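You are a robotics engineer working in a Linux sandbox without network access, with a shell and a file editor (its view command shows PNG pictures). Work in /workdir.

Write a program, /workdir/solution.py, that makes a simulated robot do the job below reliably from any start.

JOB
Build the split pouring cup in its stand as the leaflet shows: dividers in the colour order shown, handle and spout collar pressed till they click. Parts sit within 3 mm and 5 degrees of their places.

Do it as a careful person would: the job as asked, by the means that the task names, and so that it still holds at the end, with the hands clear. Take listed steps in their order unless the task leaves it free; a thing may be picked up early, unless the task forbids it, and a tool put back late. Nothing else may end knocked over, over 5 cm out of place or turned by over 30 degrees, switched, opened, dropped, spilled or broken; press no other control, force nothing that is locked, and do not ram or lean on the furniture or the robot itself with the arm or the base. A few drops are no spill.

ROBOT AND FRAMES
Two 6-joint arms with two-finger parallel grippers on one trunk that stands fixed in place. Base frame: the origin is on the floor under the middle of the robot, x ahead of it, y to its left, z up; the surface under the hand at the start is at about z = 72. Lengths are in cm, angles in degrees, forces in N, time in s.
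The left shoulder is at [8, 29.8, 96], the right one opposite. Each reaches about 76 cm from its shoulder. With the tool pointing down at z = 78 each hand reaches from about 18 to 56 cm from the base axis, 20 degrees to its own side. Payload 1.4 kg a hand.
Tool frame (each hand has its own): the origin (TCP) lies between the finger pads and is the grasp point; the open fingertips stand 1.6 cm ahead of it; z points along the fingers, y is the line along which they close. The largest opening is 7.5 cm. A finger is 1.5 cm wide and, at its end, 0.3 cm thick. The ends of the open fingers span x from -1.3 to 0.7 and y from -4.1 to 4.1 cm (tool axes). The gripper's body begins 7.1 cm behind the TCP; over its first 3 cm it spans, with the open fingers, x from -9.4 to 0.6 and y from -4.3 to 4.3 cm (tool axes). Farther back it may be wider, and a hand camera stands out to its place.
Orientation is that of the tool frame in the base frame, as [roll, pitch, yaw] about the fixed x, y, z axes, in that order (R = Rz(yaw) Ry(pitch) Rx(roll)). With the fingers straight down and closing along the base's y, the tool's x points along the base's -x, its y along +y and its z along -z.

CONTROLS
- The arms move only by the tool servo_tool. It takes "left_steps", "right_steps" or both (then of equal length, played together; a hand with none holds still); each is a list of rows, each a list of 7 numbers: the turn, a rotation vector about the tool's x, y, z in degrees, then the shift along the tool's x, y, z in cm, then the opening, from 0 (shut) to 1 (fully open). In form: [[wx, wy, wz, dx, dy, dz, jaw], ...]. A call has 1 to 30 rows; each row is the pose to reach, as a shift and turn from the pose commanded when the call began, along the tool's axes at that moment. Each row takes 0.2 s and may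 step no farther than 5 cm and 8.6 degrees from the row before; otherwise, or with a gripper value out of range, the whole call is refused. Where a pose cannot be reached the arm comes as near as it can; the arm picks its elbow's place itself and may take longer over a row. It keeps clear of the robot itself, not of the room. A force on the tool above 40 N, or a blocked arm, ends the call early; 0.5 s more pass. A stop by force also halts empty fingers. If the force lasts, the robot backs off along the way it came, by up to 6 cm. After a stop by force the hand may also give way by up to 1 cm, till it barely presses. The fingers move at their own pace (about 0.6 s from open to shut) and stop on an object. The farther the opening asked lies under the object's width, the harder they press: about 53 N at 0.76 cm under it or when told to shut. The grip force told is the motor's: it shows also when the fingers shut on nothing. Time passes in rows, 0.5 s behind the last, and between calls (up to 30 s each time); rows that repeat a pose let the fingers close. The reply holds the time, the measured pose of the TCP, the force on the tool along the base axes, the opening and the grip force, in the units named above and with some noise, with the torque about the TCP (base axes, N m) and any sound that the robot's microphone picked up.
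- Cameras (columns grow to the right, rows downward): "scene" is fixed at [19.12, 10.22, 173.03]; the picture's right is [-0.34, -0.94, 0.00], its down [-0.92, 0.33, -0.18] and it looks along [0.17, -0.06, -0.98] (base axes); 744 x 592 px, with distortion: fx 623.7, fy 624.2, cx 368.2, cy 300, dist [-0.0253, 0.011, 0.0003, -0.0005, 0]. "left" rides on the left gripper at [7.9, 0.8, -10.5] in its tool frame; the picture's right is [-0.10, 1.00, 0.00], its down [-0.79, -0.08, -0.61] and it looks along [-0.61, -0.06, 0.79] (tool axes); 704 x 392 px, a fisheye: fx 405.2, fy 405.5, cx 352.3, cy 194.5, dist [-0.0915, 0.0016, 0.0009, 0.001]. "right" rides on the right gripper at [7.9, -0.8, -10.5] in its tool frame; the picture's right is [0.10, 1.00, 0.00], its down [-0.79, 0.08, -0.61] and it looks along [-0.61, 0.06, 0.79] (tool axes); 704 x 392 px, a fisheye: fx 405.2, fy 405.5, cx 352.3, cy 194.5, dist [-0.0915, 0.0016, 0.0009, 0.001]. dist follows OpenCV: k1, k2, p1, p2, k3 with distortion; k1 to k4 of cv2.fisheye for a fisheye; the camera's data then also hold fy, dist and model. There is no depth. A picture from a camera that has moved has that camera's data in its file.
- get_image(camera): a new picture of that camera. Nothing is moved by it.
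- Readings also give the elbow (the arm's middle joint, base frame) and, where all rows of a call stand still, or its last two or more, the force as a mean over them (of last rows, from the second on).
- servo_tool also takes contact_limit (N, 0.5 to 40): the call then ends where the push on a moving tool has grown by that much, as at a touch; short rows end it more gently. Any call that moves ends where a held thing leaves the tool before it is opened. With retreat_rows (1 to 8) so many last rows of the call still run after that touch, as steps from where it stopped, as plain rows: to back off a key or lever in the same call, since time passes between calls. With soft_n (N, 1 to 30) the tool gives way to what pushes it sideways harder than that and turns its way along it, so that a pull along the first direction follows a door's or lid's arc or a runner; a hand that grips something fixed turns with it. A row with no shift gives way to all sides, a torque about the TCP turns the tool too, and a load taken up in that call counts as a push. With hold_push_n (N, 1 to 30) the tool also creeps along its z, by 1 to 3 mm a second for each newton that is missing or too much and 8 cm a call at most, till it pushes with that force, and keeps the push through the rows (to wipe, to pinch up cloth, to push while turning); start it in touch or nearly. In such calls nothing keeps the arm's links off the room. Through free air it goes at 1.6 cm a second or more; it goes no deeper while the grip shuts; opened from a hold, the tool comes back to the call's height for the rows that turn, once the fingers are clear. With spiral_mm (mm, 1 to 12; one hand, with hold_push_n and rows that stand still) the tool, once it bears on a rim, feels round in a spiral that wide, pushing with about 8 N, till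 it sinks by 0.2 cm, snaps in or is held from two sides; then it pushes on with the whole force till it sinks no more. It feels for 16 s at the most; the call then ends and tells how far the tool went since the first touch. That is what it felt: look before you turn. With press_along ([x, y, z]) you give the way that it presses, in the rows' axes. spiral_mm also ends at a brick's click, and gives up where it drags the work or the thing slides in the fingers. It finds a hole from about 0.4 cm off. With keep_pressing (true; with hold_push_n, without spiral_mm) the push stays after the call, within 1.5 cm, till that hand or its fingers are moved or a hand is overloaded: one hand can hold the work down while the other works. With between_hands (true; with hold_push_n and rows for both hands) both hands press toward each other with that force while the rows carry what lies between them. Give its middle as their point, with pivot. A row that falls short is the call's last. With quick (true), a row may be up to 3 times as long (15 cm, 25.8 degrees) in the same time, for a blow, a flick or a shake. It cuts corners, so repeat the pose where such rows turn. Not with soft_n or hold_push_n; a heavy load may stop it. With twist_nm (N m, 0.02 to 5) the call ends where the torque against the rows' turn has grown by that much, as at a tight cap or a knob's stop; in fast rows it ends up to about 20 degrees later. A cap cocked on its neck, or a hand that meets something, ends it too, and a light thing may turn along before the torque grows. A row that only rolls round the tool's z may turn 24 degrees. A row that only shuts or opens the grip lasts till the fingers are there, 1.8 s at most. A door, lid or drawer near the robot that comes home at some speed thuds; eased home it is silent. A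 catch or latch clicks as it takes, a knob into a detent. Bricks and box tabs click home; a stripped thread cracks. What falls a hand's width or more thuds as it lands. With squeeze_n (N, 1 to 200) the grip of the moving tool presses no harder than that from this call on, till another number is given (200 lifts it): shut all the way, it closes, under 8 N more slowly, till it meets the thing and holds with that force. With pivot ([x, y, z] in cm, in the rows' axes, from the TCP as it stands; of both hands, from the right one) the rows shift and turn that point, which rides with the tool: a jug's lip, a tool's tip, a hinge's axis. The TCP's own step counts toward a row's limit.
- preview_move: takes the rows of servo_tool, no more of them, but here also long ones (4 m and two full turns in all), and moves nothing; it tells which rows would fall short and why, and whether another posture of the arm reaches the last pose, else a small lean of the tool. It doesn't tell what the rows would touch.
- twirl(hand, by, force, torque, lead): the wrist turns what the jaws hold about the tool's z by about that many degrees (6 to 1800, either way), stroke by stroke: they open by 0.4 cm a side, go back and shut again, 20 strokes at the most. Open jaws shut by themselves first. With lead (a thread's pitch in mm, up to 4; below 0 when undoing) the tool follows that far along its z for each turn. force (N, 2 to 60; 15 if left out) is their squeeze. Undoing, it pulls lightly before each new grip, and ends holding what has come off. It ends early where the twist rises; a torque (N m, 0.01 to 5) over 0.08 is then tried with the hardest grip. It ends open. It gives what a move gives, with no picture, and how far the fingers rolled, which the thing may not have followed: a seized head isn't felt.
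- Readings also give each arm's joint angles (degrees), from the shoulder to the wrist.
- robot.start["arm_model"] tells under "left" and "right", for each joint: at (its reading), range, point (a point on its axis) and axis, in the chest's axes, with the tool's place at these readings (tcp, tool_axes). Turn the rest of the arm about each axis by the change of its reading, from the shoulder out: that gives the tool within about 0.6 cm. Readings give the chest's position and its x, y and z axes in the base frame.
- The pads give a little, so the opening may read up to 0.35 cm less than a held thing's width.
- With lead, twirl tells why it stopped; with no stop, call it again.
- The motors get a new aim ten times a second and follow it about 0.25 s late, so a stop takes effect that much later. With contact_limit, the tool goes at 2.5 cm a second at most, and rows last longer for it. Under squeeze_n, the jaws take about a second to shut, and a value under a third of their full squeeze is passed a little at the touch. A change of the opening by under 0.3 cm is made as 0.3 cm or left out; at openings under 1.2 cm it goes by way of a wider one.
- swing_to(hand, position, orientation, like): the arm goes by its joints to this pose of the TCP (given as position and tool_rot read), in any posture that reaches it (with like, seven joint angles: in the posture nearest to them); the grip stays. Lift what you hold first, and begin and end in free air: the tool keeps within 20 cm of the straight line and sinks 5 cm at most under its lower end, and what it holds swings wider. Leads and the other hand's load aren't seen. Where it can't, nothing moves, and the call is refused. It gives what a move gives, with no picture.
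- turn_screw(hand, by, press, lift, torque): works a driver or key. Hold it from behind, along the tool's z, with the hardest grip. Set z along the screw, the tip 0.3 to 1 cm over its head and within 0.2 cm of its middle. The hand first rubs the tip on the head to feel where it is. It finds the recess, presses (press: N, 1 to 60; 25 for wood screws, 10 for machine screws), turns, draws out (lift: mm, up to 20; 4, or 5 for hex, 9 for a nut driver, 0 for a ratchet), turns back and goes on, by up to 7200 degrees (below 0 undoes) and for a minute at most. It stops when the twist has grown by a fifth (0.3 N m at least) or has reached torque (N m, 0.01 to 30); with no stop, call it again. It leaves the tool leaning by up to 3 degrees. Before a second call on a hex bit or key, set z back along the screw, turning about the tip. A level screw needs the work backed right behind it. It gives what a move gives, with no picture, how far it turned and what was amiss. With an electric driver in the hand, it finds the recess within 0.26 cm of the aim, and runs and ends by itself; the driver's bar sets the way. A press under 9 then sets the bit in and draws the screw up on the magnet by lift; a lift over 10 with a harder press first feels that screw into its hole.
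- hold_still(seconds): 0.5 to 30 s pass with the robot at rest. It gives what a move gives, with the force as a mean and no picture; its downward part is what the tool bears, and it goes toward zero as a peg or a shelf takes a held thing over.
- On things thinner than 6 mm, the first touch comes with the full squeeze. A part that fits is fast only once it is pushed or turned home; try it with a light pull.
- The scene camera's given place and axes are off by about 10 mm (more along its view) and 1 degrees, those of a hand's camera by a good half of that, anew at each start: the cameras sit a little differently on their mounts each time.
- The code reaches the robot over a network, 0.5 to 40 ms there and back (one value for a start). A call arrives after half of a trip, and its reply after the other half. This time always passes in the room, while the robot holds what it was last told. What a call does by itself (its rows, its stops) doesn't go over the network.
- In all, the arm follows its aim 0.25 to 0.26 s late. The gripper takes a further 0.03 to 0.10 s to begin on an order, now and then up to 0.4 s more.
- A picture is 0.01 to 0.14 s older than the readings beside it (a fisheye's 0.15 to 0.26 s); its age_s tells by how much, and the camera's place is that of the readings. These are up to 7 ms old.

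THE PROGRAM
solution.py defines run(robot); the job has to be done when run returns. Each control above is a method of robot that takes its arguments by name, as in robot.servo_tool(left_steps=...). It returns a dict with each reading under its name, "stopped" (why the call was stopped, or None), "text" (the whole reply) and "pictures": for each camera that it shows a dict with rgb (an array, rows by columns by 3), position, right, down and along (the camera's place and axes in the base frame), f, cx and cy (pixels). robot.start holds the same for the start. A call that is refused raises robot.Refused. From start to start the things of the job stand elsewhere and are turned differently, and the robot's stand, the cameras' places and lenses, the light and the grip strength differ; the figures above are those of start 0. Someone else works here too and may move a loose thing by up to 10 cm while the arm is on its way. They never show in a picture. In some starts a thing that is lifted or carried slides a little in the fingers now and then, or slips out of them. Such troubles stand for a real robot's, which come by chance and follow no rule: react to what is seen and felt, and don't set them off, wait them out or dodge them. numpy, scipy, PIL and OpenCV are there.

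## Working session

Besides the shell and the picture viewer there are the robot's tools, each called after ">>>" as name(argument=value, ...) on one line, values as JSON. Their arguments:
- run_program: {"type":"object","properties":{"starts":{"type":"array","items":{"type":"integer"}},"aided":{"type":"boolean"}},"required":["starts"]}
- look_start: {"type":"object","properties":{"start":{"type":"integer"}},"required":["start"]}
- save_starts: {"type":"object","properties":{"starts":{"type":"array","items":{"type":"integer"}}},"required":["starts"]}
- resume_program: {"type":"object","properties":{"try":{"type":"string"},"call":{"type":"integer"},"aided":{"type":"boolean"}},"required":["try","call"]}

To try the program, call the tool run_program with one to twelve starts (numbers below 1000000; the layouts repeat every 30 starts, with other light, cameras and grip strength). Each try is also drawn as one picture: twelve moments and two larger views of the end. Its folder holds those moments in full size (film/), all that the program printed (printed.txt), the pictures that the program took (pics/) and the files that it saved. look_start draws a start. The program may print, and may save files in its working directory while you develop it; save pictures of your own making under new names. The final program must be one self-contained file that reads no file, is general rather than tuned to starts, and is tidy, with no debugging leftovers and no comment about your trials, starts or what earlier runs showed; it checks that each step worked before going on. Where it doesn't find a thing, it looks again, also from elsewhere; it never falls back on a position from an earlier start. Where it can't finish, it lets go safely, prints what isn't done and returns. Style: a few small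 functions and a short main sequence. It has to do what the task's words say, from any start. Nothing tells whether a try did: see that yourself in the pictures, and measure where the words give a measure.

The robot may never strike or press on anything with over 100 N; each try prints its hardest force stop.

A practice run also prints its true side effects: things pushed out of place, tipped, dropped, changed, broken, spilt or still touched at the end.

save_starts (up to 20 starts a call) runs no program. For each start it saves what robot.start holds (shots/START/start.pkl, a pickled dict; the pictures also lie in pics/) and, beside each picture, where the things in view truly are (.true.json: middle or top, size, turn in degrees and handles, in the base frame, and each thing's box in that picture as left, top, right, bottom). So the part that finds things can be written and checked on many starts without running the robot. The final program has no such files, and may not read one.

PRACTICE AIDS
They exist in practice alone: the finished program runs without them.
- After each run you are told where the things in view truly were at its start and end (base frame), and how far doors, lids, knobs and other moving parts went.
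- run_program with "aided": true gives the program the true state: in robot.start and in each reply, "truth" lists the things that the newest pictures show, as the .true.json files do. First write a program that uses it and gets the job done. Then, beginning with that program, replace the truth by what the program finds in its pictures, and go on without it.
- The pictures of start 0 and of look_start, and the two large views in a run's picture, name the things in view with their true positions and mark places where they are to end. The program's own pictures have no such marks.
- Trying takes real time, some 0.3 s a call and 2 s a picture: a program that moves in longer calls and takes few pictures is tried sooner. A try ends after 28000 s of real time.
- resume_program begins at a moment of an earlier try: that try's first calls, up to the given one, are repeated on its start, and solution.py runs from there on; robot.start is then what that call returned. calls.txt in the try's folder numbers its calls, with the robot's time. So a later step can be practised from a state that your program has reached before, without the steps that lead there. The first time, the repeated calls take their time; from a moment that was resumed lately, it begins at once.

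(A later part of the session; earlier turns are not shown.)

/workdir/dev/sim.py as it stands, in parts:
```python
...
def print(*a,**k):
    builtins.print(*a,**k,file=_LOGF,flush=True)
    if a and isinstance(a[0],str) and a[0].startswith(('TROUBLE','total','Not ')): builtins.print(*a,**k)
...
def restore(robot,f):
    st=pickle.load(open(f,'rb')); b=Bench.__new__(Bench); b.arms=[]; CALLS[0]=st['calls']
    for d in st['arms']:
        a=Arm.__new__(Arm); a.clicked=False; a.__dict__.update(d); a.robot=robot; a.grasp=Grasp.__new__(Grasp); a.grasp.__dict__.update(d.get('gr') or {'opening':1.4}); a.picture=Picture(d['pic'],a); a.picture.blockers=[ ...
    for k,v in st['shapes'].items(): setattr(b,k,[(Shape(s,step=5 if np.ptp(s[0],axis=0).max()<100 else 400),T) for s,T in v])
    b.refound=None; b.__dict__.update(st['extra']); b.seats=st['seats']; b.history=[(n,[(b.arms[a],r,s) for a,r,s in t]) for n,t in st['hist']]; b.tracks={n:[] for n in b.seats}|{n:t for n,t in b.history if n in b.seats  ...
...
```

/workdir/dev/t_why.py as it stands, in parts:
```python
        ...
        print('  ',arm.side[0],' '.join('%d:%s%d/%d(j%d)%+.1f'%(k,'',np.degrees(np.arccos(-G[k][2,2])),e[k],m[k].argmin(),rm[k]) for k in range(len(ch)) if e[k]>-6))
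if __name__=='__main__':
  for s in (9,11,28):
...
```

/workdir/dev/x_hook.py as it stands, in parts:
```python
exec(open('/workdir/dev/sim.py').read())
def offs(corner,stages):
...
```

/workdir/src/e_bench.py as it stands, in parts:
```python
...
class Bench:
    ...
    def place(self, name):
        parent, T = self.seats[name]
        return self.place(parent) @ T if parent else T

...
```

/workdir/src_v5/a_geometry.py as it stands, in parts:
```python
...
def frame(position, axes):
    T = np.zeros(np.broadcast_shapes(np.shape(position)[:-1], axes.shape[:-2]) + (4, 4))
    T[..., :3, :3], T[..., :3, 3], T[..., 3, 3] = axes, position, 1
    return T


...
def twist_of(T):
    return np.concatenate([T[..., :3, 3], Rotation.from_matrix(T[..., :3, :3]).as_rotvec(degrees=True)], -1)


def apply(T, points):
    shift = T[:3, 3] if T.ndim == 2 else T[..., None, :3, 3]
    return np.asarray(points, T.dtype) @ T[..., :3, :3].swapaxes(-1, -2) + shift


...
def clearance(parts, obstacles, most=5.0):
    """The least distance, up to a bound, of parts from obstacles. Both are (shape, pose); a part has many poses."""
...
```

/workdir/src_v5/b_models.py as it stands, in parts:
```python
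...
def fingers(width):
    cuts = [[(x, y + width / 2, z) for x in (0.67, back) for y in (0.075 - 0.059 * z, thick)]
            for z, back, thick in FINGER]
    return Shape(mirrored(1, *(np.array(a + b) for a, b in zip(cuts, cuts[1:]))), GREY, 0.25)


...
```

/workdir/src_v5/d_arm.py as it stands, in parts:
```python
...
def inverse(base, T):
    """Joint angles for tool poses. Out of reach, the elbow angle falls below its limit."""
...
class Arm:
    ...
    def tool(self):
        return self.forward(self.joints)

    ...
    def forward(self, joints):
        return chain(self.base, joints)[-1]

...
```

>>> run_program(starts=[120,122,124,126,127,133,134,135])

```text
start 120: the program ran to its end; ended at 825 s after 532 calls; force stops 0; side effects: none; picture: runs/046_start120/film.png
truly, at the start (base frame, cm): split cup body middle [63.4, 10.3, 76.2], turned 25.0 degrees; blue divider middle [42.7, 19.0, 77.5], turned -135.0 degrees; yellow divider middle [37.7, 13.8, 77.5], turned -135.0 degrees; purple divider middle [35.2, 11.3, 77.5], turned -135.0 degrees; teal divider middle [45.3, 21.5, 77.5], turned -135.0 degrees; red divider middle [40.2, 16.4, 77.5], turned -135.0 degrees; cup handle middle [31.9, 7.9, 78.1], turned -135.0 degrees; spout collar middle [56.5, 25.5, 73.4], turned 103.0 degrees; divider holder middle [38.4, 14.5, 76.1], turned -135.0 degrees; cup stand middle [45.6, -4.6, 74.1], turned -135.0 degrees; split cup leaflet middle [58.9, -21.1, 85.3], turned -130.0 degrees; yellow painting t-shirt middle [15.1, -37.0, 72.2], its own corners (two of the hem, then the upper outer ends) [[19.7, -65.2, 72.2], [43.3, -41.6, 72.2], [24.8, -11.1, 72.3], [-10.8, -46.8, 72.3]], the middle of its top edge [0.8, -22.7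, 72.2], 100% lying open
truly, at the end (base frame, cm): split cup body middle [45.1, -4.2, 77.4], turned -135.0 degrees; blue divider middle [48.3, -2.0, 78.5], turned -134.0 degrees; yellow divider middle [47.0, -3.3, 78.5], turned -135.0 degrees; purple divider middle [45.6, -4.7, 78.5], turned -134.0 degrees; teal divider middle [44.3, -6.0, 78.5], turned -135.0 degrees; red divider middle [43.0, -7.4, 78.5], turned -135.0 degrees; cup handle middle [41.8, -0.9, 77.8], turned -134.0 degrees; spout collar middle [46.7, -5.8, 82.3], turned -134.0 degrees; split cup leaflet middle [58.9, -21.1, 85.3], turned -130.0 degrees; divider holder middle [38.3, 14.5, 76.1], turned -135.0 degrees; yellow painting t-shirt middle [15.1, -37.0, 72.2], its own corners (two of the hem, then the upper outer ends) [[19.7, -65.2, 72.2], [43.3, -41.6, 72.2], [24.8, -11.1, 72.3], [-10.8, -46.8, 72.3]], the middle of its top edge [0.8, -22.7, 72.2], 100% lying open; cup stand middle [45.6, -4.6, 74.1], turned -135.0 degrees
total 1504 s, 532 calls

start 122: the program ran to its end; ended at 825 s after 531 calls; force stops 0; side effects: none; picture: runs/046_start122/film.png
truly, at the start (base frame, cm): split cup body middle [69.0, 17.6, 76.2], turned -135.0 degrees; blue divider middle [44.5, 16.8, 77.5], turned -134.0 degrees; yellow divider middle [39.5, 11.6, 77.5], turned -134.0 degrees; purple divider middle [37.0, 9.0, 77.5], turned -134.0 degrees; teal divider middle [47.0, 19.4, 77.5], turned -134.0 degrees; red divider middle [42.0, 14.2, 77.5], turned -134.0 degrees; cup handle middle [33.8, 5.6, 78.1], turned -134.0 degrees; spout collar middle [58.0, 27.9, 73.4], turned -18.0 degrees; divider holder middle [40.2, 12.3, 76.1], turned -134.0 degrees; yellow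 painting t-shirt middle [25.7, -26.4, 72.2], its own corners (two of the hem, then the upper outer ends) [[30.4, -54.6, 72.2], [53.9, -31.0, 72.2], [35.5, -0.4, 72.3], [-0.2, -36.2, 72.3]], the middle of its top edge [11.4, -12.1, 72.2], 100% lying open; cup stand middle [56.2, 6.0, 74.1], turned -135.0 degrees
truly, at the end (base frame, cm): split cup body middle [55.8, 6.4, 77.4], turned -135.0 degrees; blue divider middle [59.0, 8.7, 78.5], turned -135.0 degrees; yellow divider middle [57.7, 7.3, 78.5], turned -135.0 degrees; purple divider middle [56.3, 6.0, 78.5], turned -135.0 degrees; teal divider middle [55.0, 4.7, 78.5], turned -135.0 degrees; red divider middle [53.6, 3.3, 78.5], turned -135.0 degrees; cup handle middle [52.5, 9.8, 77.8], turned -135.0 degrees; spout collar middle [57.4, 4.9, 82.3], turned -135.0 degrees; yellow painting t-shirt middle [25.7, -26.4, 72.2], its own corners (two of the hem, then the upper outer ends) [[30.4, -54.6, 72.2], [53.9, -31.0, 72.2], [35.5, -0.4, 72.3], [-0.2, -36.2, 72.3]], the middle of its top edge [11.4, -12.1, 72.2], 100% lying open; divider holder middle [40.1, 12.3, 76.1], turned -134.0 degrees
TROUBLE the collar was not where it had been
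total 1502 s, 531 calls

start 124: the program ran to its end; ended at 912 s after 584 calls; force stops 0; side effects: none; picture: runs/046_start124/film.png
truly, at the start (base frame, cm): split cup body middle [70.9, 18.4, 76.2], turned 63.0 degrees; blue divider middle [50.9, 8.1, 77.5], turned -143.0 degrees; yellow divider middle [45.1, 3.7, 77.5], turned -143.0 degrees; purple divider middle [42.2, 1.6, 77.5], turned -143.0 degrees; teal divider middle [53.7, 10.2, 77.5], turned -143.0 degrees; red divider middle [48.0, 5.9, 77.5], turned -143.0 degrees; cup handle middle [38.5, -1.3, 78.1], turned -143.0 degrees; spout collar middle [56.6, 24.1, 73.4], turned 84.0 degrees; divider holder middle [45.9, 4.3, 76.1], turned -143.0 degrees; cup stand middle [56.2, -1.1, 74.1], turned -135.0 degrees; yellow painting t-shirt middle [25.7, -33.5, 72.2], its own corners (two of the hem, then the upper outer ends) [[30.3, -61.7, 72.2], [53.9, -38.1, 72.2], [35.5, -7.5, 72.3], [-0.2, -43.2, 72.3]], the middle of its top edge [11.4, -19.2, 72.2], 100% lying open
truly, at the end (base frame, cm): split cup body middle [55.8, -0.7, 77.4], turned -135.0 degrees; blue divider middle [59.0, 1.6, 78.5], turned -135.0 degrees; yellow divider middle [57.7, 0.2, 78.5], turned -135.0 degrees; purple divider middle [56.3, -1.1, 78.5], turned -135.0 degrees; teal divider middle [55.0, -2.5, 78.5], turned -135.0 degrees; red divider middle [53.6, -3.8, 78.5], turned -135.0 degrees; cup handle middle [52.5, 2.7, 77.8], turned -136.0 degrees; spout collar middle [57.4, -2.2, 82.3], turned -135.0 degrees; yellow painting t-shirt middle [25.7, -33.5, 72.2], its own corners (two of the hem, then the upper outer ends) [[30.3, -61.7, 72.2], [53.9, -38.1, 72.2], [35.5, -7.5, 72.3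], [-0.2, -43.2, 72.3]], the middle of its top edge [11.4, -19.2, 72.2], 100% lying open; divider holder middle [45.8, 4.4, 76.1], turned -143.0 degrees
TROUBLE the collar was not where it had been
total 1681 s, 584 calls

start 126: the program ran to its end; ended at 944 s after 611 calls; force stops 0; side effects: none; picture: runs/046_start126/film.png
truly, at the start (base frame, cm): split cup body middle [74.5, 16.2, 76.2], turned -129.0 degrees; blue divider middle [52.8, 11.0, 77.5], turned -133.0 degrees; yellow divider middle [47.8, 5.8, 77.5], turned -133.0 degrees; purple divider middle [45.3, 3.2, 77.5], turned -133.0 degrees; teal divider middle [55.2, 13.6, 77.5], turned -133.0 degrees; red divider middle [50.3, 8.4, 77.5], turned -133.0 degrees; cup handle middle [42.2, -0.3, 78.1], turned -133.0 degrees; spout collar middle [62.8, 23.5, 73.4], turned 71.0 degrees; yellow painting t-shirt middle [29.3, -29.9, 72.2], its own corners (two of the hem, then the upper outer ends) [[33.9, -58.1, 72.2], [57.4, -34.6, 72.2], [39.0, -4.0, 72.3], [3.3, -39.7, 72.3]], the middle of its top edge [14.9, -15.6, 72.2], 100% lying open; divider holder middle [48.5, 6.5, 76.1], turned -133.0 degrees; cup stand middle [59.7, 2.5, 74.1], turned -135.0 degrees
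truly, at the end (base frame, cm): split cup body middle [59.3, 3.0, 77.4], turned -135.0 degrees; blue divider middle [62.4, 5.3, 78.5], turned -135.0 degrees; yellow divider middle [61.1, 4.0, 78.5], turned -135.0 degrees; purple divider middle [59.8, 2.6, 78.5], turned -135.0 degrees; teal divider middle [58.5, 1.2, 78.5], turned -135.0 degrees; red divider middle [57.1, -0.1, 78.5], turned -135.0 degrees; cup handle middle [56.0, 6.4, 77.8], turned -135.0 degrees; spout collar middle [60.9, 1.5, 82.3], turned -135.0 degrees; yellow painting t-shirt middle [29.3, -29.9, 72.2], its own corners (two of the hem, then the upper outer ends) [[33.9, -58.1, 72.2], [57.4, -34.6, 72.2], [39.0, -4.0, 72.3], [3.3, -39.7, 72.3]], the middle of its top edge [14.9, -15.6, 72.2], 100% lying open; divider holder middle [48.3, 6.5, 76.1], turned -133.0 degrees
TROUBLE the left arm does not get to its place
TROUBLE the yellow was not where it had been
total 1649 s, 611 calls

start 127: the program ran to its end; ended at 805 s after 535 calls; force stops 0; side effects: none; picture: runs/046_start127/film.png
truly, at the start (base frame, cm): split cup body middle [69.6, 8.0, 76.2], turned -131.0 degrees; blue divider middle [41.2, 8.3, 77.5], turned -144.0 degrees; yellow divider middle [35.4, 4.0, 77.5], turned -144.0 degrees; purple divider middle [32.5, 1.9, 77.5], turned -144.0 degrees; teal divider middle [44.1, 10.4, 77.5], turned -144.0 degrees; red divider middle [38.3, 6.1, 77.5], turned -144.0 degrees; cup handle middle [28.7, -1.0, 78.1], turned -144.0 degrees; spout collar middle [56.6, 20.5, 73.4], turned -71.0 degrees; divider holder middle [36.2, 4.6, 76.1], turned -144.0 degrees; cup stand middle [52.7, -4.6, 74.1], turned -135.0 degrees; yellow painting t-shirt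 middle [22.2, -37.0, 72.2], its own corners (two of the hem, then the upper outer ends) [[26.8, -65.2, 72.2], [50.3, -41.6, 72.2], [31.9, -11.1, 72.3], [-3.8, -46.8, 72.3]], the middle of its top edge [7.8, -22.7, 72.2], 100% lying open; split cup leaflet middle [73.8, -14.4, 85.3], turned -135.0 degrees
truly, at the end (base frame, cm): split cup body middle [52.3, -4.2, 77.4], turned -135.0 degrees; blue divider middle [55.4, -1.9, 78.5], turned -135.0 degrees; yellow divider middle [54.1, -3.3, 78.5], turned -135.0 degrees; purple divider middle [52.7, -4.6, 78.5], turned -135.0 degrees; teal divider middle [51.4, -6.0, 78.5], turned -135.0 degrees; red divider middle [50.1, -7.3, 78.5], turned -135.0 degrees; cup handle middle [48.9, -0.9, 77.8], turned -135.0 degrees; spout collar middle [53.9, -5.8, 82.3], turned -134.0 degrees; yellow painting t-shirt middle [22.2, -37.0, 72.2], its own corners (two of the hem, then the upper outer ends) [[26.8, -65.2, 72.2], [50.3, -41.6, 72.2], [31.9, -11.1, 72.3], [-3.8, -46.8, 72.3]], the middle of its top edge [7.8, -22.7, 72.2], 100% lying open; divider holder middle [35.7, 4.4, 76.1], turned -144.0 degrees
TROUBLE the left arm was held up
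total 1451 s, 535 calls

start 133: the program ran to its end; ended at 991 s after 681 calls; force stops 0; side effects: none; picture: runs/046_start133/film.png
truly, at the start (base frame, cm): split cup body middle [69.9, 9.5, 76.2], turned -136.0 degrees; blue divider middle [46.5, 5.5, 77.5], turned -139.0 degrees; yellow divider middle [41.0, 0.8, 77.5], turned -139.0 degrees; purple divider middle [38.3, -1.6, 77.5], turned -139.0 degrees; teal divider middle [49.2, 7.8, 77.5], turned -139.0 degrees; red divider middle [43.8, 3.1, 77.5], turned -139.0 degrees; cup handle middle [34.8, -4.7, 78.1], turned -139.0 degrees; spout collar middle [57.3, 17.2, 73.4], turned -89.0 degrees; divider holder middle [41.8, 1.4, 76.1], turned -139.0 degrees; cup stand middle [52.7, -4.6, 74.1], turned -135.0 degrees; yellow painting t-shirt middle [22.2, -37.0, 72.2], its own corners (two of the hem, then the upper outer ends) [[26.8, -65.2, 72.2], [50.4, -41.6, 72.2], [31.9, -11.1, 72.3], [-3.8, -46.8, 72.3]], the middle of its top edge [7.9, -22.7, 72.2], 100% lying open
truly, at the end (base frame, cm): split cup body middle [52.3, -4.1, 77.4], turned -135.0 degrees; blue divider middle [55.5, -1.9, 78.5], turned -135.0 degrees; yellow divider middle [54.1, -3.2, 78.5], turned -135.0 degrees; purple divider middle [52.8, -4.6, 78.5], turned -135.0 degrees; teal divider middle [51.4, -5.9, 78.5], turned -135.0 degrees; red divider middle [50.1, -7.2, 78.5], turned -135.0 degrees; cup handle middle [49.0, -0.8, 77.8], turned -135.0 degrees; spout collar middle [53.9, -5.7, 82.3], turned -135.0 degrees; yellow painting t-shirt middle [22.2, -37.0, 72.2], its own corners (two of the hem, then the upper outer ends) [[26.8, -65.2, 72.2], [50.4, -41.6, 72.2], [31.9, -11.1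, 72.3], [-3.8, -46.8, 72.3]], the middle of its top edge [7.9, -22.7, 72.2], 100% lying open
TROUBLE the right arm does not get to its place
TROUBLE the body does not go into the stand
total 1789 s, 681 calls

start 134: the program ran to its end; ended at 756 s after 522 calls; force stops 0; side effects: none; picture: runs/046_start134/film.png
truly, at the start (base frame, cm): split cup body middle [67.3, 11.8, 76.2], turned -136.0 degrees; blue divider middle [44.0, 5.7, 77.5], turned -147.0 degrees; yellow divider middle [38.0, 1.7, 77.5], turned -147.0 degrees; purple divider middle [35.0, -0.3, 77.5], turned -147.0 degrees; teal divider middle [47.0, 7.7, 77.5], turned -147.0 degrees; red divider middle [41.0, 3.7, 77.5], turned -147.0 degrees; cup handle middle [31.1, -2.9, 78.1], turned -147.0 degrees; spout collar middle [59.4, 22.2, 73.4], turned -156.0 degrees; divider holder middle [38.9, 2.3, 76.1], turned -147.0 degrees; cup stand middle [52.7, -4.6, 74.1], turned -135.0 degrees; yellow painting t-shirt middle [22.2, -37.0, 72.2], its own corners (two of the hem, then the upper outer ends) [[26.8, -65.2, 72.2], [50.3, -41.6, 72.2], [31.9, -11.1, 72.3], [-3.8, -46.8, 72.3]], the middle of its top edge [7.8, -22.7, 72.2], 100% lying open; split cup leaflet middle [71.0, -11.8, 85.3], turned -135.0 degrees
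truly, at the end (base frame, cm): split cup body middle [52.2, -4.2, 77.4], turned -135.0 degrees; blue divider middle [55.4, -1.9, 78.5], turned -135.0 degrees; yellow divider middle [54.0, -3.3, 78.5], turned -135.0 degrees; purple divider middle [52.7, -4.6, 78.5], turned -135.0 degrees; teal divider middle [51.3, -6.0, 78.5], turned -135.0 degrees; red divider middle [50.0, -7.3, 78.5], turned -135.0 degrees; cup handle middle [48.8, -0.9, 77.8], turned -135.0 degrees; spout collar middle [53.7, -5.7, 82.3], turned -135.0 degrees; yellow painting t-shirt middle [22.2, -37.0, 72.2], its own corners (two of the hem, then the upper outer ends) [[26.8, -65.2, 72.2], [50.3, -41.6, 72.2], [31.9, -11.1, 72.3], [-3.8, -46.8, 72.3]], the middle of its top edge [7.8, -22.7, 72.2], 100% lying open; divider holder middle [38.5, 2.1, 76.1], turned -146.0 degrees
total 1369 s, 522 calls

start 135: the program ran to its end; ended at 868 s after 551 calls; force stops 1, the hardest at 56 N; side effects: none; picture: runs/046_start135/film.png
truly, at the start (base frame, cm): split cup body middle [66.9, 16.9, 76.2], turned 52.0 degrees; blue divider middle [43.3, 14.8, 77.5], turned -126.0 degrees; yellow divider middle [39.1, 9.0, 77.5], turned -126.0 degrees; purple divider middle [36.9, 6.1, 77.5], turned -126.0 degrees; teal divider middle [45.4, 17.8, 77.5], turned -126.0 degrees; red divider middle [41.2, 11.9, 77.5], turned -126.0 degrees; cup handle middle [34.2, 2.3, 78.1], turned -126.0 degrees; spout collar middle [57.8, 27.7, 73.4], turned -119.0 degrees; divider holder middle [39.6, 9.8, 76.1], turned -126.0 degrees; cup stand middle [49.1, -1.0, 74.1], turned -135.0 degrees; yellow painting t-shirt middle [18.7, -33.5, 72.2], its own corners (two of the hem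, then the upper outer ends) [[23.3, -61.6, 72.2], [46.8, -38.1, 72.2], [28.4, -7.5, 72.3], [-7.3, -43.2, 72.3]], the middle of its top edge [4.3, -19.2, 72.2], 100% lying open; split cup leaflet middle [70.9, -5.7, 85.3], turned -142.0 degrees
truly, at the end (base frame, cm): split cup body middle [48.7, -0.6, 77.4], turned -135.0 degrees; blue divider middle [51.9, 1.6, 78.5], turned -135.0 degrees; yellow divider middle [50.6, 0.3, 78.5], turned -135.0 degrees; purple divider middle [49.2, -1.1, 78.5], turned -135.0 degrees; teal divider middle [47.9, -2.4, 78.5], turned -135.0 degrees; red divider middle [46.6, -3.8, 78.5], turned -135.0 degrees; cup handle middle [45.4, 2.7, 77.8], turned -135.0 degrees; spout collar middle [50.3, -2.2, 82.3], turned -135.0 degrees; yellow painting t-shirt middle [18.7, -33.5, 72.2], its own corners (two of the hem, then the upper outer ends) [[23.3, -61.6, 72.2], [46.8, -38.1, 72.2], [28.4, -7.5, 72.3], [-7.3, -43.2, 72.3]], the middle of its top edge [4.3, -19.2, 72.2], 100% lying open; divider holder middle [39.6, 9.8, 76.1], turned -126.0 degrees
TROUBLE the left arm was held up
total 1617 s, 551 calls
```

```bash
cd /workdir; for s in 120 122 124 126 127 133 134 135; do echo "== $s: snaps $(grep -c snap runs/046_start$s/log.txt) seen $(grep -c '^  seen' runs/046_start$s/log.txt)"; grep -n -E "TROUBLE|snap|thud|stopped|crack|^plan" runs/046_start$s/log.txt | cut -c1-170 | grep -v -E "^[0-9]+:plan (blue|yellow|purple|teal|red|handle)"; done
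```

```text
== 120: snaps 2 seen 15
22:plan body left [ -3.39   0.     8.39   0.   144.     0.  ] [ 50.  10.  72.   0.   0. -45.]
27:plan body left [  -5.87   -0.18    7.93 -116.4   116.4    20.53] False
201:   <442> heard: snap
205:plan collar left [  6.13   0.42   2.88 123.13 123.13  -8.61] [ 55.  10.  72.   0.   0. 165.]
210:plan collar left [   6.13    0.22    2.93 -116.4   116.4    20.53] False
232:   <524> heard: snap
== 122: snaps 2 seen 15
26:plan body left [   5.87    0.36    8.86 -104.09  104.09   37.89] False
202:   <426> heard: snap
206:plan collar left [  -6.13    0.06    2.91 -109.16  109.16   31.3 ] False
211:TROUBLE the collar was not where it had been
214:plan collar left [  -6.13    0.33    2.9  -120.95  120.95   12.71] [ 52.5  25.   72.    0.    0.  -60. ]
219:plan collar left [   6.13    0.16    2.93 -114.04  114.04   24.24] False
241:   <523> heard: snap
== 124: snaps 2 seen 15
27:plan body left [  5.87  -0.2    8.67  94.15  94.15 -49.01] [ 67.5  32.5  72.    0.    0.  150. ]
32:plan body left [  3.39   0.     8.39 171.19   0.   -55.62] [  45.   15.   72.   -0.   -0. -150.]
37:plan body left [   5.87   -0.34    7.91 -109.16  109.16   31.3 ] False
210:   <488> heard: snap
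214:plan collar left [  6.13   0.47   2.9  120.95 120.95 -12.71] [  57.5   22.5   72.    -0.    -0.  -180. ]
219:TROUBLE the collar was not where it had been
222:plan collar left [  6.13   0.69   2.93 111.63 111.63 -27.83] [ 57.5  22.5  72.    0.    0.  165. ]
227:plan collar left [   6.13    0.06    2.91 -109.16  109.16   31.3 ] False
248:   <576> heard: snap
== 126: snaps 2 seen 16
21:plan body left [  5.87   0.2    8.67 -94.15  94.15  49.01] [  70.    17.5   72.    -0.    -0.  -120. ]
26:plan body left [   5.87   -1.24    8.86 -104.09  104.09   37.89] False
58:TROUBLE the left arm does not get to its place
88:TROUBLE the yellow was not where it had been
217:   <516> heard: snap
221:plan collar left [ -6.13   0.64   2.93 114.04 114.04 -24.24] [ 57.5  22.5  72.    0.    0.  -15. ]
226:plan collar left [  -6.13   -0.04    2.86 -104.09  104.09   37.89] False
248:   <603> heard: snap
== 127: snaps 2 seen 15
23:plan body left [  5.87   0.25   8.74 -97.52  97.52  45.48] False
25:TROUBLE the left arm was held up
28:plan body left [  5.87  -1.35   8.74 -97.52  97.52  45.48] False
203:   <462> heard: snap
207:plan collar left [   6.13    0.01    2.89 -106.65  106.65   34.65] False
229:   <527> heard: snap
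== 133: snaps 2 seen 25
26:plan body right [   4.16   -0.18    8.48 -144.14   18.98   91.83] False
39:TROUBLE the right arm does not get to its place
44:plan body right [  3.57   0.     8.21 161.78   0.   -78.91] False
93:TROUBLE the body does not go into the stand
98:plan body right [  3.53   0.     8.27 164.44   0.   -73.21] False
271:   <617> heard: snap
275:plan collar left [   6.13    0.06    2.91 -109.16  109.16   31.3 ] False
297:   <673> heard: snap
== 134: snaps 2 seen 15
23:plan body right [  3.68   0.     8.   152.65   0.   -95.39] False
199:   <440> heard: snap
203:plan collar left [   6.13    0.06    2.91 -109.16  109.16   31.3 ] False
224:   <513> heard: snap
== 135: snaps 2 seen 15
31:plan body left [ -4.03   0.14   8.74  17.   129.1   -7.93] [ 57.5  10.   72.    0.    0.  -60. ]
36:plan body left [  -5.87   -0.24    7.93 -114.04  114.04   24.24] False
39:   <66> stopped in row 4 (left hand): the force on the tool passed its limit at 56 N (the readings are from after the stop); the commanded pose is now the measured one
41:TROUBLE the left arm was held up
62:plan body left [  -5.87   -0.34    7.91 -109.16  109.16   31.3 ] False
577:   <482> heard: snap
590:plan collar left [   6.13    0.22    2.93 -116.4   116.4    20.53] False
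659:   <543> heard: snap
```

```bash
cd /workdir; sed -n 28,64p runs/046_start135/log.txt | cut -c1-220; awk '$1>=58 && $1<=70' runs/046_start135/trace.txt | cut -c1-230; ls runs/046_start135/ | grep ck; ls runs/046_start135/film
```

```text
leaflet 3 0.66 [1.51 1.49 1.56 1.53 1.28] 2.595770463347435
== checkpoint body call 18 479 s
   f000 <21> l body 331 0.80 [-0.27 -0.02  0.52 -0.63  0.1  -0.63]
plan body left [ -4.03   0.14   8.74  17.   129.1   -7.93] [ 57.5  10.   72.    0.    0.  -60. ]
   f001 <26> l body 195 0.74 [ 0.05  0.17 -0.06 -0.41 -0.02  0.47]
   f002 <35> l body 181 0.84 [-0.13  0.22  0.14  1.26  3.06  1.37]
   f003 <38> l body 159 0.72 [ 0.15 -0.12  0.33 -0.9  -1.05  0.02]
   f004 <47> r body 340 0.73 [-0.32  0.69 -0.   -0.54  0.27  1.38]
plan body left [  -5.87   -0.24    7.93 -114.04  114.04   24.24] False
   f005 <53> l body 234 0.74 [ 0.1  -0.7  -0.1  -0.42 -0.23 -0.28]
   <66> stops so far: 1, the hardest at 56 N
   <66> stopped in row 4 (left hand): the force on the tool passed its limit at 56 N (the readings are from after the stop); the commanded pose is now the measured one
   <67> stops so far: 1, the hardest at 56 N
TROUBLE the left arm was held up
== checkpoint trouble call 67 602 s
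   <68> stops so far: 1, the hardest at 56 N
   <69> stops so far: 1, the hardest at 56 N
   f006 <70> r body 73 0.19 [-0.78  1.12  0.73  1.49  0.62  0.68]
   <71> stops so far: 1, the hardest at 56 N
   <72> stops so far: 1, the hardest at 56 N
   <73> stops so far: 1, the hardest at 56 N
   <74> stops so far: 1, the hardest at 56 N
   f007 <75> l body 126 0.33 [ 1.81  2.72  0.16 -0.11 -1.85  6.2 ]
   <76> stops so far: 1, the hardest at 56 N
   <77> stops so far: 1, the hardest at 56 N
   <78> stops so far: 1, the hardest at 56 N
   <80> stops so far: 1, the hardest at 56 N
body 0 2 [[131.0, 113.0]] 1
body 1 2 [[131.0, 113.0], [-104.0, -150.0]] 2
   <82> stops so far: 1, the hardest at 56 N
   <83> stops so far: 1, the hardest at 56 N
   <84> stops so far: 1, the hardest at 56 N
body 2 3 [[262.0, 221.0], [-104.0, -150.0]] 3
found body [ 62.58   8.96  71.99   0.     0.   -51.25]
plan body left [  -5.87   -0.34    7.91 -109.16  109.16   31.3 ] False
   <86> stops so far: 1, the hardest at 56 N
   <87> stops so far: 1, the hardest at 56 N
58 l 4 t 159.2 [56.47 13.77 82.39] [-176.1   27.  -150.1] w 1.69 jaw 1.70 g 0.0 F [-5.1, 0.0, 11.3] 
59 l 4 t 160.6 [56.46 13.77 82.31] [-176.2   27.2 -149.9] w 1.69 jaw 1.70 g 0.1 F [-6.6, -0.6, 14.1] 
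60 l 4 t 161.9 [56.47 13.78 82.3 ] [-176.3   27.2 -150. ] w 1.69 jaw 1.70 g 0.0 F [-0.9, -2.2, 15.9] 
61 l 4 t 163.2 [56.45 13.78 82.28] [-176.5   27.3 -150.1] w 1.69 jaw 1.70 g 0.0 F [-1.7, -1.3, 16.4] 
62 l 4 t 164.6 [56.46 13.81 82.28] [-176.3   27.4 -150.1] w 1.69 jaw 1.70 g 0.2 F [-1.7, -3.7, 16.4] 
63 l 4 t 165.9 [56.42 14.   82.24] [-176.3   27.4 -149.8] w 1.69 jaw 1.70 g 0.1 F [-4.1, -2.5, 16.3] 
64 l 3 t 167.1 [56.46 14.   82.3 ] [-176.6   27.2 -150. ] w 1.69 jaw 1.70 g 0.0 F [-4.0, -1.9, 13.4] 
65 l 4 t 168.4 [56.56 13.9  82.25] [-176.    27.4 -149.7] w 1.69 jaw 1.70 g 0.2 F [-2.5, -2.5, 17.8] 
66 l 4 t 170.1 [54.51 16.63 79.01] [ 176.3   24.1 -151.9] w 1.72 jaw 1.70 g 1.0 F [-1.3, 0.9, 0.0] stopped in row 4 (left hand): the force on the tool passed its limit at 56 N (the readings are from after the stop); the commanded 
67 l 1 t 171.3 [54.52 17.04 78.82] [ 176.2   24.2 -151.5] w 1.69 jaw 1.70 g 0.1 F [2.3, -1.0, 6.5] 
68 r 30 t 178.3 [ 56.02  -6.52 100.09] [-154.    12.1  -58.4] w 0.95 jaw 1.00 g 0.1 F [-4.3, -3.1, -2.0] 
69 r 1 t 179.0 [ 56.02  -6.53 100.1 ] [-154.    12.1  -58.4] w 0.95 jaw 1.00 g 0.0 F [-0.8, 0.2, -0.6] 
ck103_body_picked.pkl
ck146_blue.pkl
ck160_blue_picked.pkl
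ck18_body.pkl
ck205_yellow.pkl
ck218_yellow_picked.pkl
ck255_purple.pkl
ck268_purple_picked.pkl
ck319_teal.pkl
ck332_teal_picked.pkl
ck379_red.pkl
ck392_red_picked.pkl
ck436_handle.pkl
ck450_handle_picked.pkl
ck488_collar.pkl
ck500_collar_picked.pkl
ck67_trouble.pkl
00_0s.png
01_31s.png
02_97s.png
03_121s.png
04_154s.png
05_199s.png
06_289s.png
07_364s.png
08_451s.png
09_560s.png
10_769s.png
11_868s.png
```

```bash
cd /workdir; sed -n 20,32p runs/046_start127/log.txt | cut -c1-220; awk '$1>=20 && $1<=36' runs/046_start127/trace.txt | cut -c1-230; ls runs/046_start127/ | grep ck
```

```text
leaflet 3 0.67 [1.28 1.38 1.44 1.42 1.76] 1.984729215502739
== checkpoint body call 16 368 s
   f000 <19> r body 235 0.69 [-1.03 -0.04  0.46 -1.12  0.68 -0.15]
plan body left [  5.87   0.25   8.74 -97.52  97.52  45.48] False
   f001 <23> l body 184 0.54 [-0.14  1.27  0.24 -0.57 -0.81  0.4 ]
TROUBLE the left arm was held up
== checkpoint trouble call 30 423 s
   f002 <33> l body 282 0.67 [ 0.18  0.09  0.1  -0.54 -0.73 -1.48]
plan body left [  5.87  -1.35   8.74 -97.52  97.52  45.48] False
   f003 <37> l body 163 0.61 [ 0.06 -0.5  -0.4  -0.75 -0.78  0.5 ]
   f004 <55> l body 199 0.70 [ 0.05 -0.23  0.04 -1.46 -0.02  0.24]
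== checkpoint body_picked call 55 469 s
   f005 <64> l body 197 0.69 [ 0.03 -0.01  0.    0.02 -0.08 -0.67]
20 l 3 t 71.8 [ 42.45  22.35 104.72] [150.9  16.3 144. ] w 1.61 jaw 1.60 g 0.0 F [0.4, 1.0, -0.9] 
21 r 29 t 78.1 [ 35.49 -30.07 107.29] [-179.3   30.3  179.4] w 0.99 jaw 1.00 g 0.1 F [1.9, -0.6, 1.8] 
22 l 20 t 82.7 [63.62  6.12 81.9 ] [-179.7   47.1  138.6] w 1.61 jaw 1.60 g 0.0 F [-4.8, 0.8, 0.6] 
24 l 3 t 84.4 [64.83  5.47 82.25] [-179.8   47.3  138.9] w 1.61 jaw 1.60 g 0.0 F [-6.6, 2.9, -0.1] 
25 l 2 t 85.3 [64.97  5.28 82.27] [-179.8   47.3  138.9] w 1.61 jaw 1.60 g 0.0 F [-6.1, 1.9, -0.3] 
26 l 6 t 87.1 [67.38  3.23 80.32] [-179.9   47.6  139.1] w 1.61 jaw 1.60 g 0.0 F [3.6, -0.8, 2.3] 
27 l 2 t 88.0 [67.18  3.49 79.05] [-179.6   46.8  139.2] w 1.61 jaw 1.60 g 0.1 F [4.7, -2.3, -0.8] 
28 l 2 t 89.1 [66.79  3.43 79.01] [-179.2   46.4  139.4] w 1.61 jaw 1.60 g 0.2 F [-6.4, 3.5, -0.7] 
29 l 2 t 90.0 [67.25  3.46 79.28] [-179.3   46.3  139.3] w 1.61 jaw 1.60 g 0.0 F [3.8, -0.9, 0.5] 
30 l 1 t 90.8 [66.9   3.6  78.38] [-178.6   45.1  139.8] w 1.61 jaw 1.60 g 0.1 F [1.1, -0.7, -1.3] 
31 l 10 t 93.8 [66.1   3.63 87.95] [153.9  38.8  95.3] w 1.61 jaw 1.60 g 0.1 F [0.1, 0.9, -1.0] 
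32 l 16 t 97.6 [71.    6.23 87.  ] [135.3  -7.1  64.3] w 1.61 jaw 1.60 g 0.1 F [-2.7, 1.8, 0.0] 
34 l 3 t 101.2 [70.99  6.2  86.99] [135.3  -7.1  64.3] w 1.61 jaw 1.60 g 0.0 F [-2.2, 1.8, 0.5] 
35 l 23 t 106.4 [63.94  5.95 84.37] [-179.6   47.5  137.4] w 1.61 jaw 1.60 g 0.1 F [7.0, -2.5, -0.5] 
36 l 2 t 107.3 [64.2   6.36 82.89] [179.8  48.  137.2] w 1.61 jaw 1.60 g 0.1 F [-1.2, 0.8, 1.4] 
ck106_blue_picked.pkl
ck167_yellow.pkl
ck16_body.pkl
ck180_yellow_picked.pkl
ck225_purple.pkl
ck238_purple_picked.pkl
ck282_teal.pkl
ck295_teal_picked.pkl
ck30_trouble.pkl
ck340_red.pkl
ck354_red_picked.pkl
ck402_handle.pkl
ck416_handle_picked.pkl
ck468_collar.pkl
ck483_collar_picked.pkl
ck55_body_picked.pkl
ck94_blue.pkl
```

```bash
cd /workdir; awk '$1>=44 && $1<=59' runs/046_start135/trace.txt | cut -c1-200; sed -n 48,68p runs/046_start135/calls.txt | cut -c1-200; ls runs/046_start135/pics | head -30
```

```text
44 l 5 t 120.5 [55.66 16.1  84.19] [169.7  55.8 108.4] w 7.5 jaw 7.50 g 0.0 F [3.7, -0.7, -0.9] 
45 r 30 t 127.6 [49.31 -5.74 95.3 ] [-160.8  -19.6  -68. ] w 0.95 jaw 1.00 g 0.0 F [-0.7, -1.3, -0.7] 
46 r 8 t 129.7 [48.59  0.38 92.29] [-167.7  -26.9  -48.2] w 0.95 jaw 1.00 g 0.0 F [-3.4, -4.5, -1.4] 
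48 l 3 t 136.6 [55.22 16.19 83.98] [170.5  55.3 108.9] w 1.69 jaw 1.70 g 0.1 F [2.2, -1.0, -0.6] 
49 r 30 t 143.2 [ 38.55 -28.24 106.12] [-170.7   26.2 -161.4] w 0.95 jaw 1.00 g 0.1 F [1.3, 0.2, 2.2] 
50 r 8 t 145.3 [ 35.61 -30.   107.25] [178.9  30.3 177.7] w 0.95 jaw 1.00 g 0.1 F [1.1, 0.1, 2.1] 
51 l 8 t 147.5 [55.9  10.28 90.53] [-162.8   49.8  148.4] w 1.69 jaw 1.70 g 0.1 F [-1.2, 0.6, -1.2] 
52 l 23 t 152.7 [54.95 13.93 84.24] [-178.3   25.7 -150.5] w 1.69 jaw 1.70 g 0.0 F [-1.7, 1.8, 0.0] 
54 l 2 t 154.1 [54.3  13.57 83.54] [-178.6   25.4 -150.8] w 1.69 jaw 1.70 g 0.1 F [1.0, 0.7, -0.9] 
55 l 2 t 155.0 [54.14 13.55 83.89] [-178.7   25.2 -150.9] w 1.69 jaw 1.70 g 0.0 F [-0.5, 0.1, -2.2] 
56 l 5 t 156.6 [56.51 13.71 82.59] [-175.9   27.1 -150. ] w 1.72 jaw 1.70 g 0.8 F [-5.4, 1.5, 6.5] 
57 l 4 t 157.9 [56.51 13.77 82.48] [-176.    27.1 -150. ] w 1.69 jaw 1.70 g 0.1 F [-4.2, -0.7, 9.2] 
58 l 4 t 159.2 [56.47 13.77 82.39] [-176.1   27.  -150.1] w 1.69 jaw 1.70 g 0.0 F [-5.1, 0.0, 11.3] 
59 l 4 t 160.6 [56.46 13.77 82.31] [-176.2   27.2 -149.9] w 1.69 jaw 1.70 g 0.1 F [-6.6, -0.6, 14.1] 
48 136.6 s servo_tool
49 143.2 s servo_tool
50 145.3 s servo_tool
51 147.5 s servo_tool
52 152.7 s servo_tool
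53 152.7 s get_image
54 154.1 s servo_tool
55 155.0 s servo_tool
56 156.6 s servo_tool
57 157.9 s servo_tool
58 159.2 s servo_tool
59 160.6 s servo_tool
60 161.9 s servo_tool
61 163.2 s servo_tool
62 164.6 s servo_tool
63 165.9 s servo_tool
64 167.1 s servo_tool
65 168.4 s servo_tool
66 170.1 s servo_tool
67 171.3 s servo_tool
68 178.3 s servo_tool
000_left.json
000_left.png
000_right.json
000_right.png
000_scene.json
000_scene.png
008_left.json
008_left.png
012_right.json
012_right.png
014_left.json
014_left.png
017_right.json
017_right.png
021_left.json
021_left.png
023_right.json
023_right.png
027_left.json
027_left.png
035_left.json
035_left.png
046_left.json
046_left.png
050_left.json
050_left.png
062_right.json
062_right.png
070_left.json
070_left.png
```

View /workdir/runs/046_start135/film/04_154s.png

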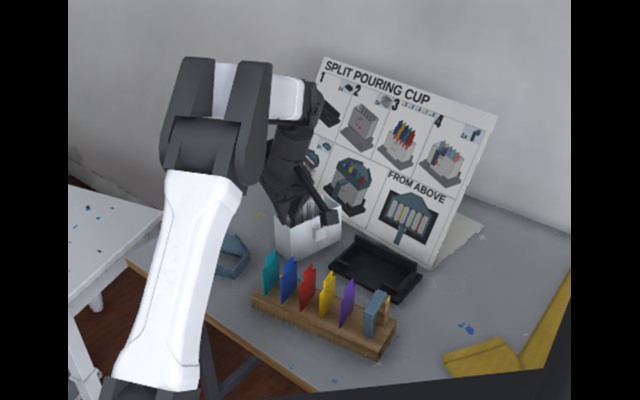

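```bash
cd /workdir; cat dev/mf.py; python dev/mf.py 046_start135 4 5 6 7; ls runs/046_start135/pics | sed -n 20,34p
```

```text
import sys,glob,cv2,numpy as np
d=sys.argv[1]; ims=[]
for k in sys.argv[2:]:
    im=cv2.imread(glob.glob('/workdir/runs/%s/f%03d_*.jpg'%(d,int(k)))[0]); im=cv2.copyMakeBorder(im,0,482-im.shape[0],0,632-im.shape[1],0); cv2.putText(im,k,(3,15),0,.5,(0,255,255),1); ims.append(im)
while len(ims)%3: ims.append(ims[0]*0)
cv2.imwrite('/workdir/v/a.png',np.vstack([np.hstack(ims[i:i+3]) for i in range(0,len(ims),3)]))
027_left.png
035_left.json
035_left.png
046_left.json
046_left.png
050_left.json
050_left.png
062_right.json
062_right.png
070_left.json
070_left.png
090_right.json
090_right.png
096_left.json
096_left.png
```

View /workdir/v/a.png

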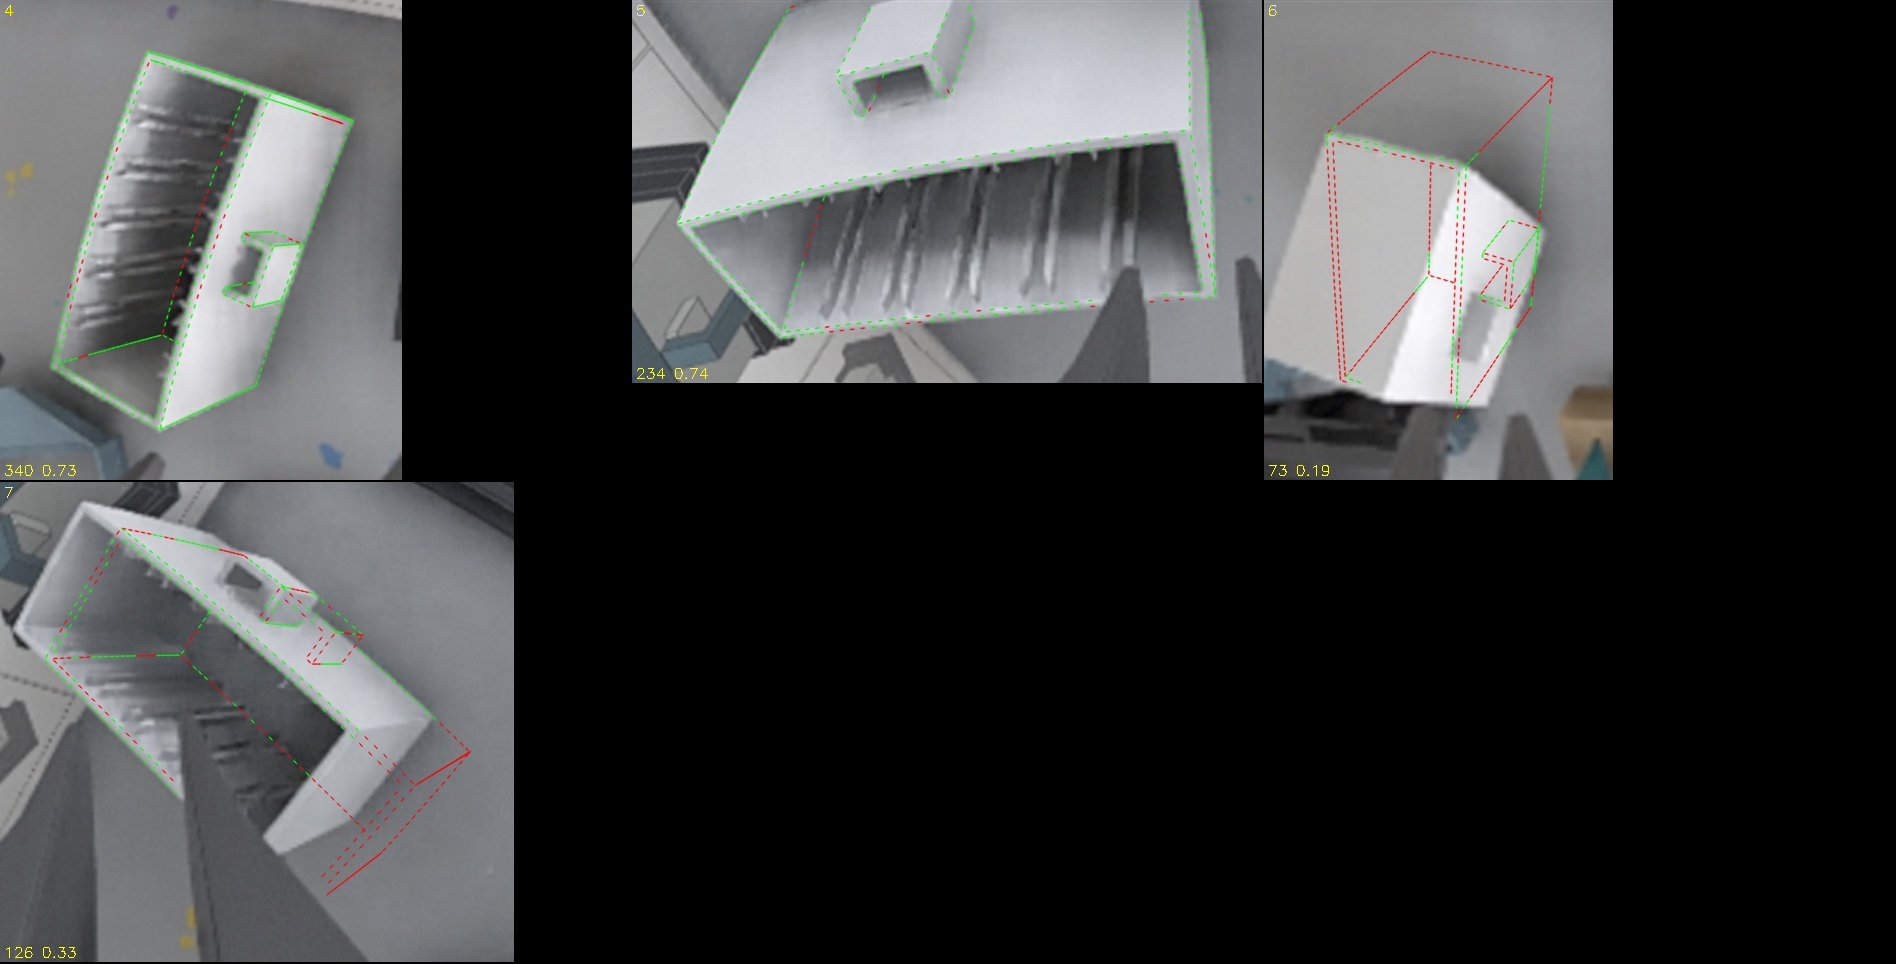

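```bash
cd /workdir; cat > dev/t_trace.py <<'E'
import os,sys,re
os.chdir('/tmp'); exec(open('/workdir/dev/sim.py').read())
import builtins; print=builtins.print
def rows(run,a,b):
    out=[]
    for l in open('/workdir/runs/%s/trace.txt'%run):
        k=int(l.split()[0])
        if a<=k<=b:
            v=[np.array(x.replace(',',' ').split(),float) for x in re.findall(r'\[([^\]]*)\]',l)[:3]]
            out.append((k,l.split()[1],frame(v[0],Rotation.from_euler('xyz',v[1],degrees=True).as_matrix()),v[2]))
    return out
if __name__=='__main__':
    run,ck,a,b,name=sys.argv[1:6]
    B=restore(None,'/workdir/runs/%s/%s'%(run,ck))
    for k,s,T,F in rows(run,int(a),int(b)):
        arm=B.arms[s=='r']; q=inverse(arm.base,T)+arm.offsets; tool=arm.forward(q); rel=inv(B.place(name))@tool
        print(k,s,q,twist_of(rel),'tip',apply(rel,(0.2,0,1.6)),'clear',clearance([(fingers(1.7),tool[None])],[(SHAPES[name],B.place(name))]),F)
    for arm in B.arms: print(arm.offsets,arm.sag,arm.friction)
E
OMP_NUM_THREADS=1 python dev/t_trace.py 046_start135 ck67_trouble.pkl 51 67 body; OMP_NUM_THREADS=1 python dev/t_trace.py 046_start127 ck30_trouble.pkl 22 30 body
```

```text
51 l [-13.12  34.51  88.91  14.86 -30.3  -10.99] [ -2.06  -2.26  17.92 -25.7  127.75  -7.53] tip [-0.96 -2.24 16.74] clear [5.] [-1.2  0.6 -1.2]
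52 l [-20.25  49.4   66.34  48.35  18.5   49.21] [  -5.79   -1.08   11.94 -113.95  113.53   23.96] tip [-5.78 -0.61 10.4 ] clear [1.39] [-1.7  1.8  0. ]
54 l [-20.89  49.    68.59  47.05  18.6   49.69] [  -5.83   -1.82   11.25 -113.99  114.02   23.99] tip [-5.82 -1.35  9.7 ] clear [0.77] [ 1.   0.7 -0.9]
55 l [-20.94  48.62  68.42  47.81  18.5   49.72] [  -5.89   -1.96   11.6  -114.06  114.24   23.9 ] tip [-5.89 -1.5  10.06] clear [1.04] [-0.5  0.1 -2.2]
56 l [-19.72  51.69  66.56  42.99  17.84  48.23] [  -4.79    0.13   10.24 -112.19  111.93   22.67] tip [-4.71  0.64  8.71] clear [-0.04] [-5.4  1.5  6.5]
57 l [-19.68  51.78  66.63  42.89  17.9   48.22] [  -4.84    0.16   10.13 -112.25  111.94   22.77] tip [-4.77  0.67  8.61] clear [-0.05] [-4.2 -0.7  9.2]
58 l [-19.68  51.87  66.65  42.9   17.86  48.17] [  -4.86    0.13   10.05 -112.27  112.1    22.76] tip [-4.79  0.64  8.52] clear [-0.02] [-5.1  0.  11.3]
59 l [-19.78  51.89  66.82  42.72  18.18  48.42] [  -4.87    0.12    9.97 -112.4   111.83   23.11] tip [-4.8   0.64  8.44] clear [-0.06] [-6.6 -0.6 14.1]
60 l [-19.78  51.97  66.69  42.82  18.21  48.35] [  -4.87    0.14    9.96 -112.36  111.93   23.19] tip [-4.81  0.65  8.43] clear [-0.07] [-0.9 -2.2 15.9]
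61 l [-19.85  52.01  66.66  42.88  18.41  48.34] [  -4.88    0.12    9.94 -112.3   112.     23.47] tip [-4.82  0.64  8.41] clear [-0.08] [-1.7 -1.3 16.4]
62 l [-19.79  51.79  67.13  42.4   18.33  48.21] [  -4.9     0.14    9.93 -112.12  111.91   23.34] tip [-4.84  0.66  8.41] clear [-0.07] [-1.7 -3.7 16.4]
63 l [-19.62  51.59  67.58  42.18  18.37  48.34] [  -5.08    0.21    9.89 -112.43  111.64   23.42] tip [-5.02  0.72  8.37] clear [-0.1] [-4.1 -2.5 16.3]
64 l [-19.61  51.97  66.67  43.02  18.36  48.26] [  -5.06    0.24    9.96 -112.54  111.98   23.51] tip [-5.01  0.75  8.43] clear [-0.08] [-4.  -1.9 13.4]
65 l [-19.62  51.8   67.2   42.15  18.2   48.36] [  -4.93    0.27    9.9  -112.36  111.51   23.13] tip [-4.86  0.79  8.38] clear [-0.05] [-2.5 -2.5 17.8]
66 l [-18.19  54.62  68.5   45.1   20.15  47.39] [  -8.33   -0.11    6.78 -116.49  116.59   28.19] tip [-8.46  0.32  5.23] clear [0.04] [-1.3  0.9  0. ]
67 l [-17.79  54.55  69.11  44.56  20.29  47.4 ] [  -8.67    0.1     6.59 -116.93  116.17   28.47] tip [-8.8   0.54  5.04] clear [0.1] [ 2.3 -1.   6.5]
[0.34 0.2  0.04 2.31 0.24 2.5 ] [ 0.93  2.    2.    0.49  0.49 -0.04] [0.4  1.5  0.83 0.74 0.56 0.28]
[ 0.33 -0.13  0.11  0.78  0.08  1.69] [ 0.15  0.16 -0.16  0.09 -0.18 -0.17] [0.24 0.64 0.43 0.4  0.42 0.35]
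22 l [-19.41  58.56  62.67  11.07 -16.94 -14.98] [  6.1   -4.3   11.02 -97.16  97.94  45.33] tip [ 6.11 -3.2   9.84] clear [0.98] [-4.8  0.8  0.6]
24 l [-19.69  61.96  55.35  14.64 -16.49 -14.49] [  5.8   -2.97  11.39 -97.38  97.56  45.68] tip [ 5.8  -1.87 10.21] clear [1.03] [-6.6  2.9 -0.1]
25 l [-19.83  62.56  54.13  15.24 -16.39 -14.39] [  5.86  -2.74  11.41 -97.38  97.56  45.68] tip [ 5.85 -1.64 10.23] clear [1.19] [-6.1  1.9 -0.3]
26 l [-20.96  76.48  31.08  23.78 -15.42 -13.34] [  5.83   0.42   9.5  -97.43  97.16  46.03] tip [5.82 1.53 8.33] clear [0.62] [ 3.6 -0.8  2.3]
27 l [-20.79  77.3   31.85  23.09 -15.56 -13.61] [  5.75   0.12   8.22 -97.88  97.64  45.2 ] tip [5.75 1.21 7.03] clear [0.58] [ 4.7 -2.3 -0.8]
28 l [-20.94  76.1   34.14  22.43 -15.61 -13.48] [  6.05  -0.13   8.17 -98.08  97.79  44.59] tip [6.06 0.95 6.97] clear [0.52] [-6.4  3.5 -0.7]
29 l [-20.77  79.2   27.18  26.42 -15.68 -13.7 ] [  5.73   0.19   8.44 -98.12  97.93  44.59] tip [5.73 1.27 7.24] clear [0.56] [ 3.8 -0.9  0.5]
30 l [-20.75  80.27  26.37  27.45 -15.73 -13.67] [  5.85  -0.15   7.52 -98.97  98.38  43.21] tip [5.86 0.91 6.3 ] clear [0.12] [ 1.1 -0.7 -1.3]
[-0.15 -0.49 -0.29 -2.09 -0.62  0.53] [ 0.07  0.4  -0.75  0.02 -0.09 -0.05] [0.19 0.62 0.23 0.56 0.3  0.28]
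[-0.63  0.23 -0.11 -0.24  1.23  1.1 ] [ 0.01  0.01  0.31 -0.28  0.13  0.03] [0.23 0.56 0.29 0.5  0.23 0.35]
```

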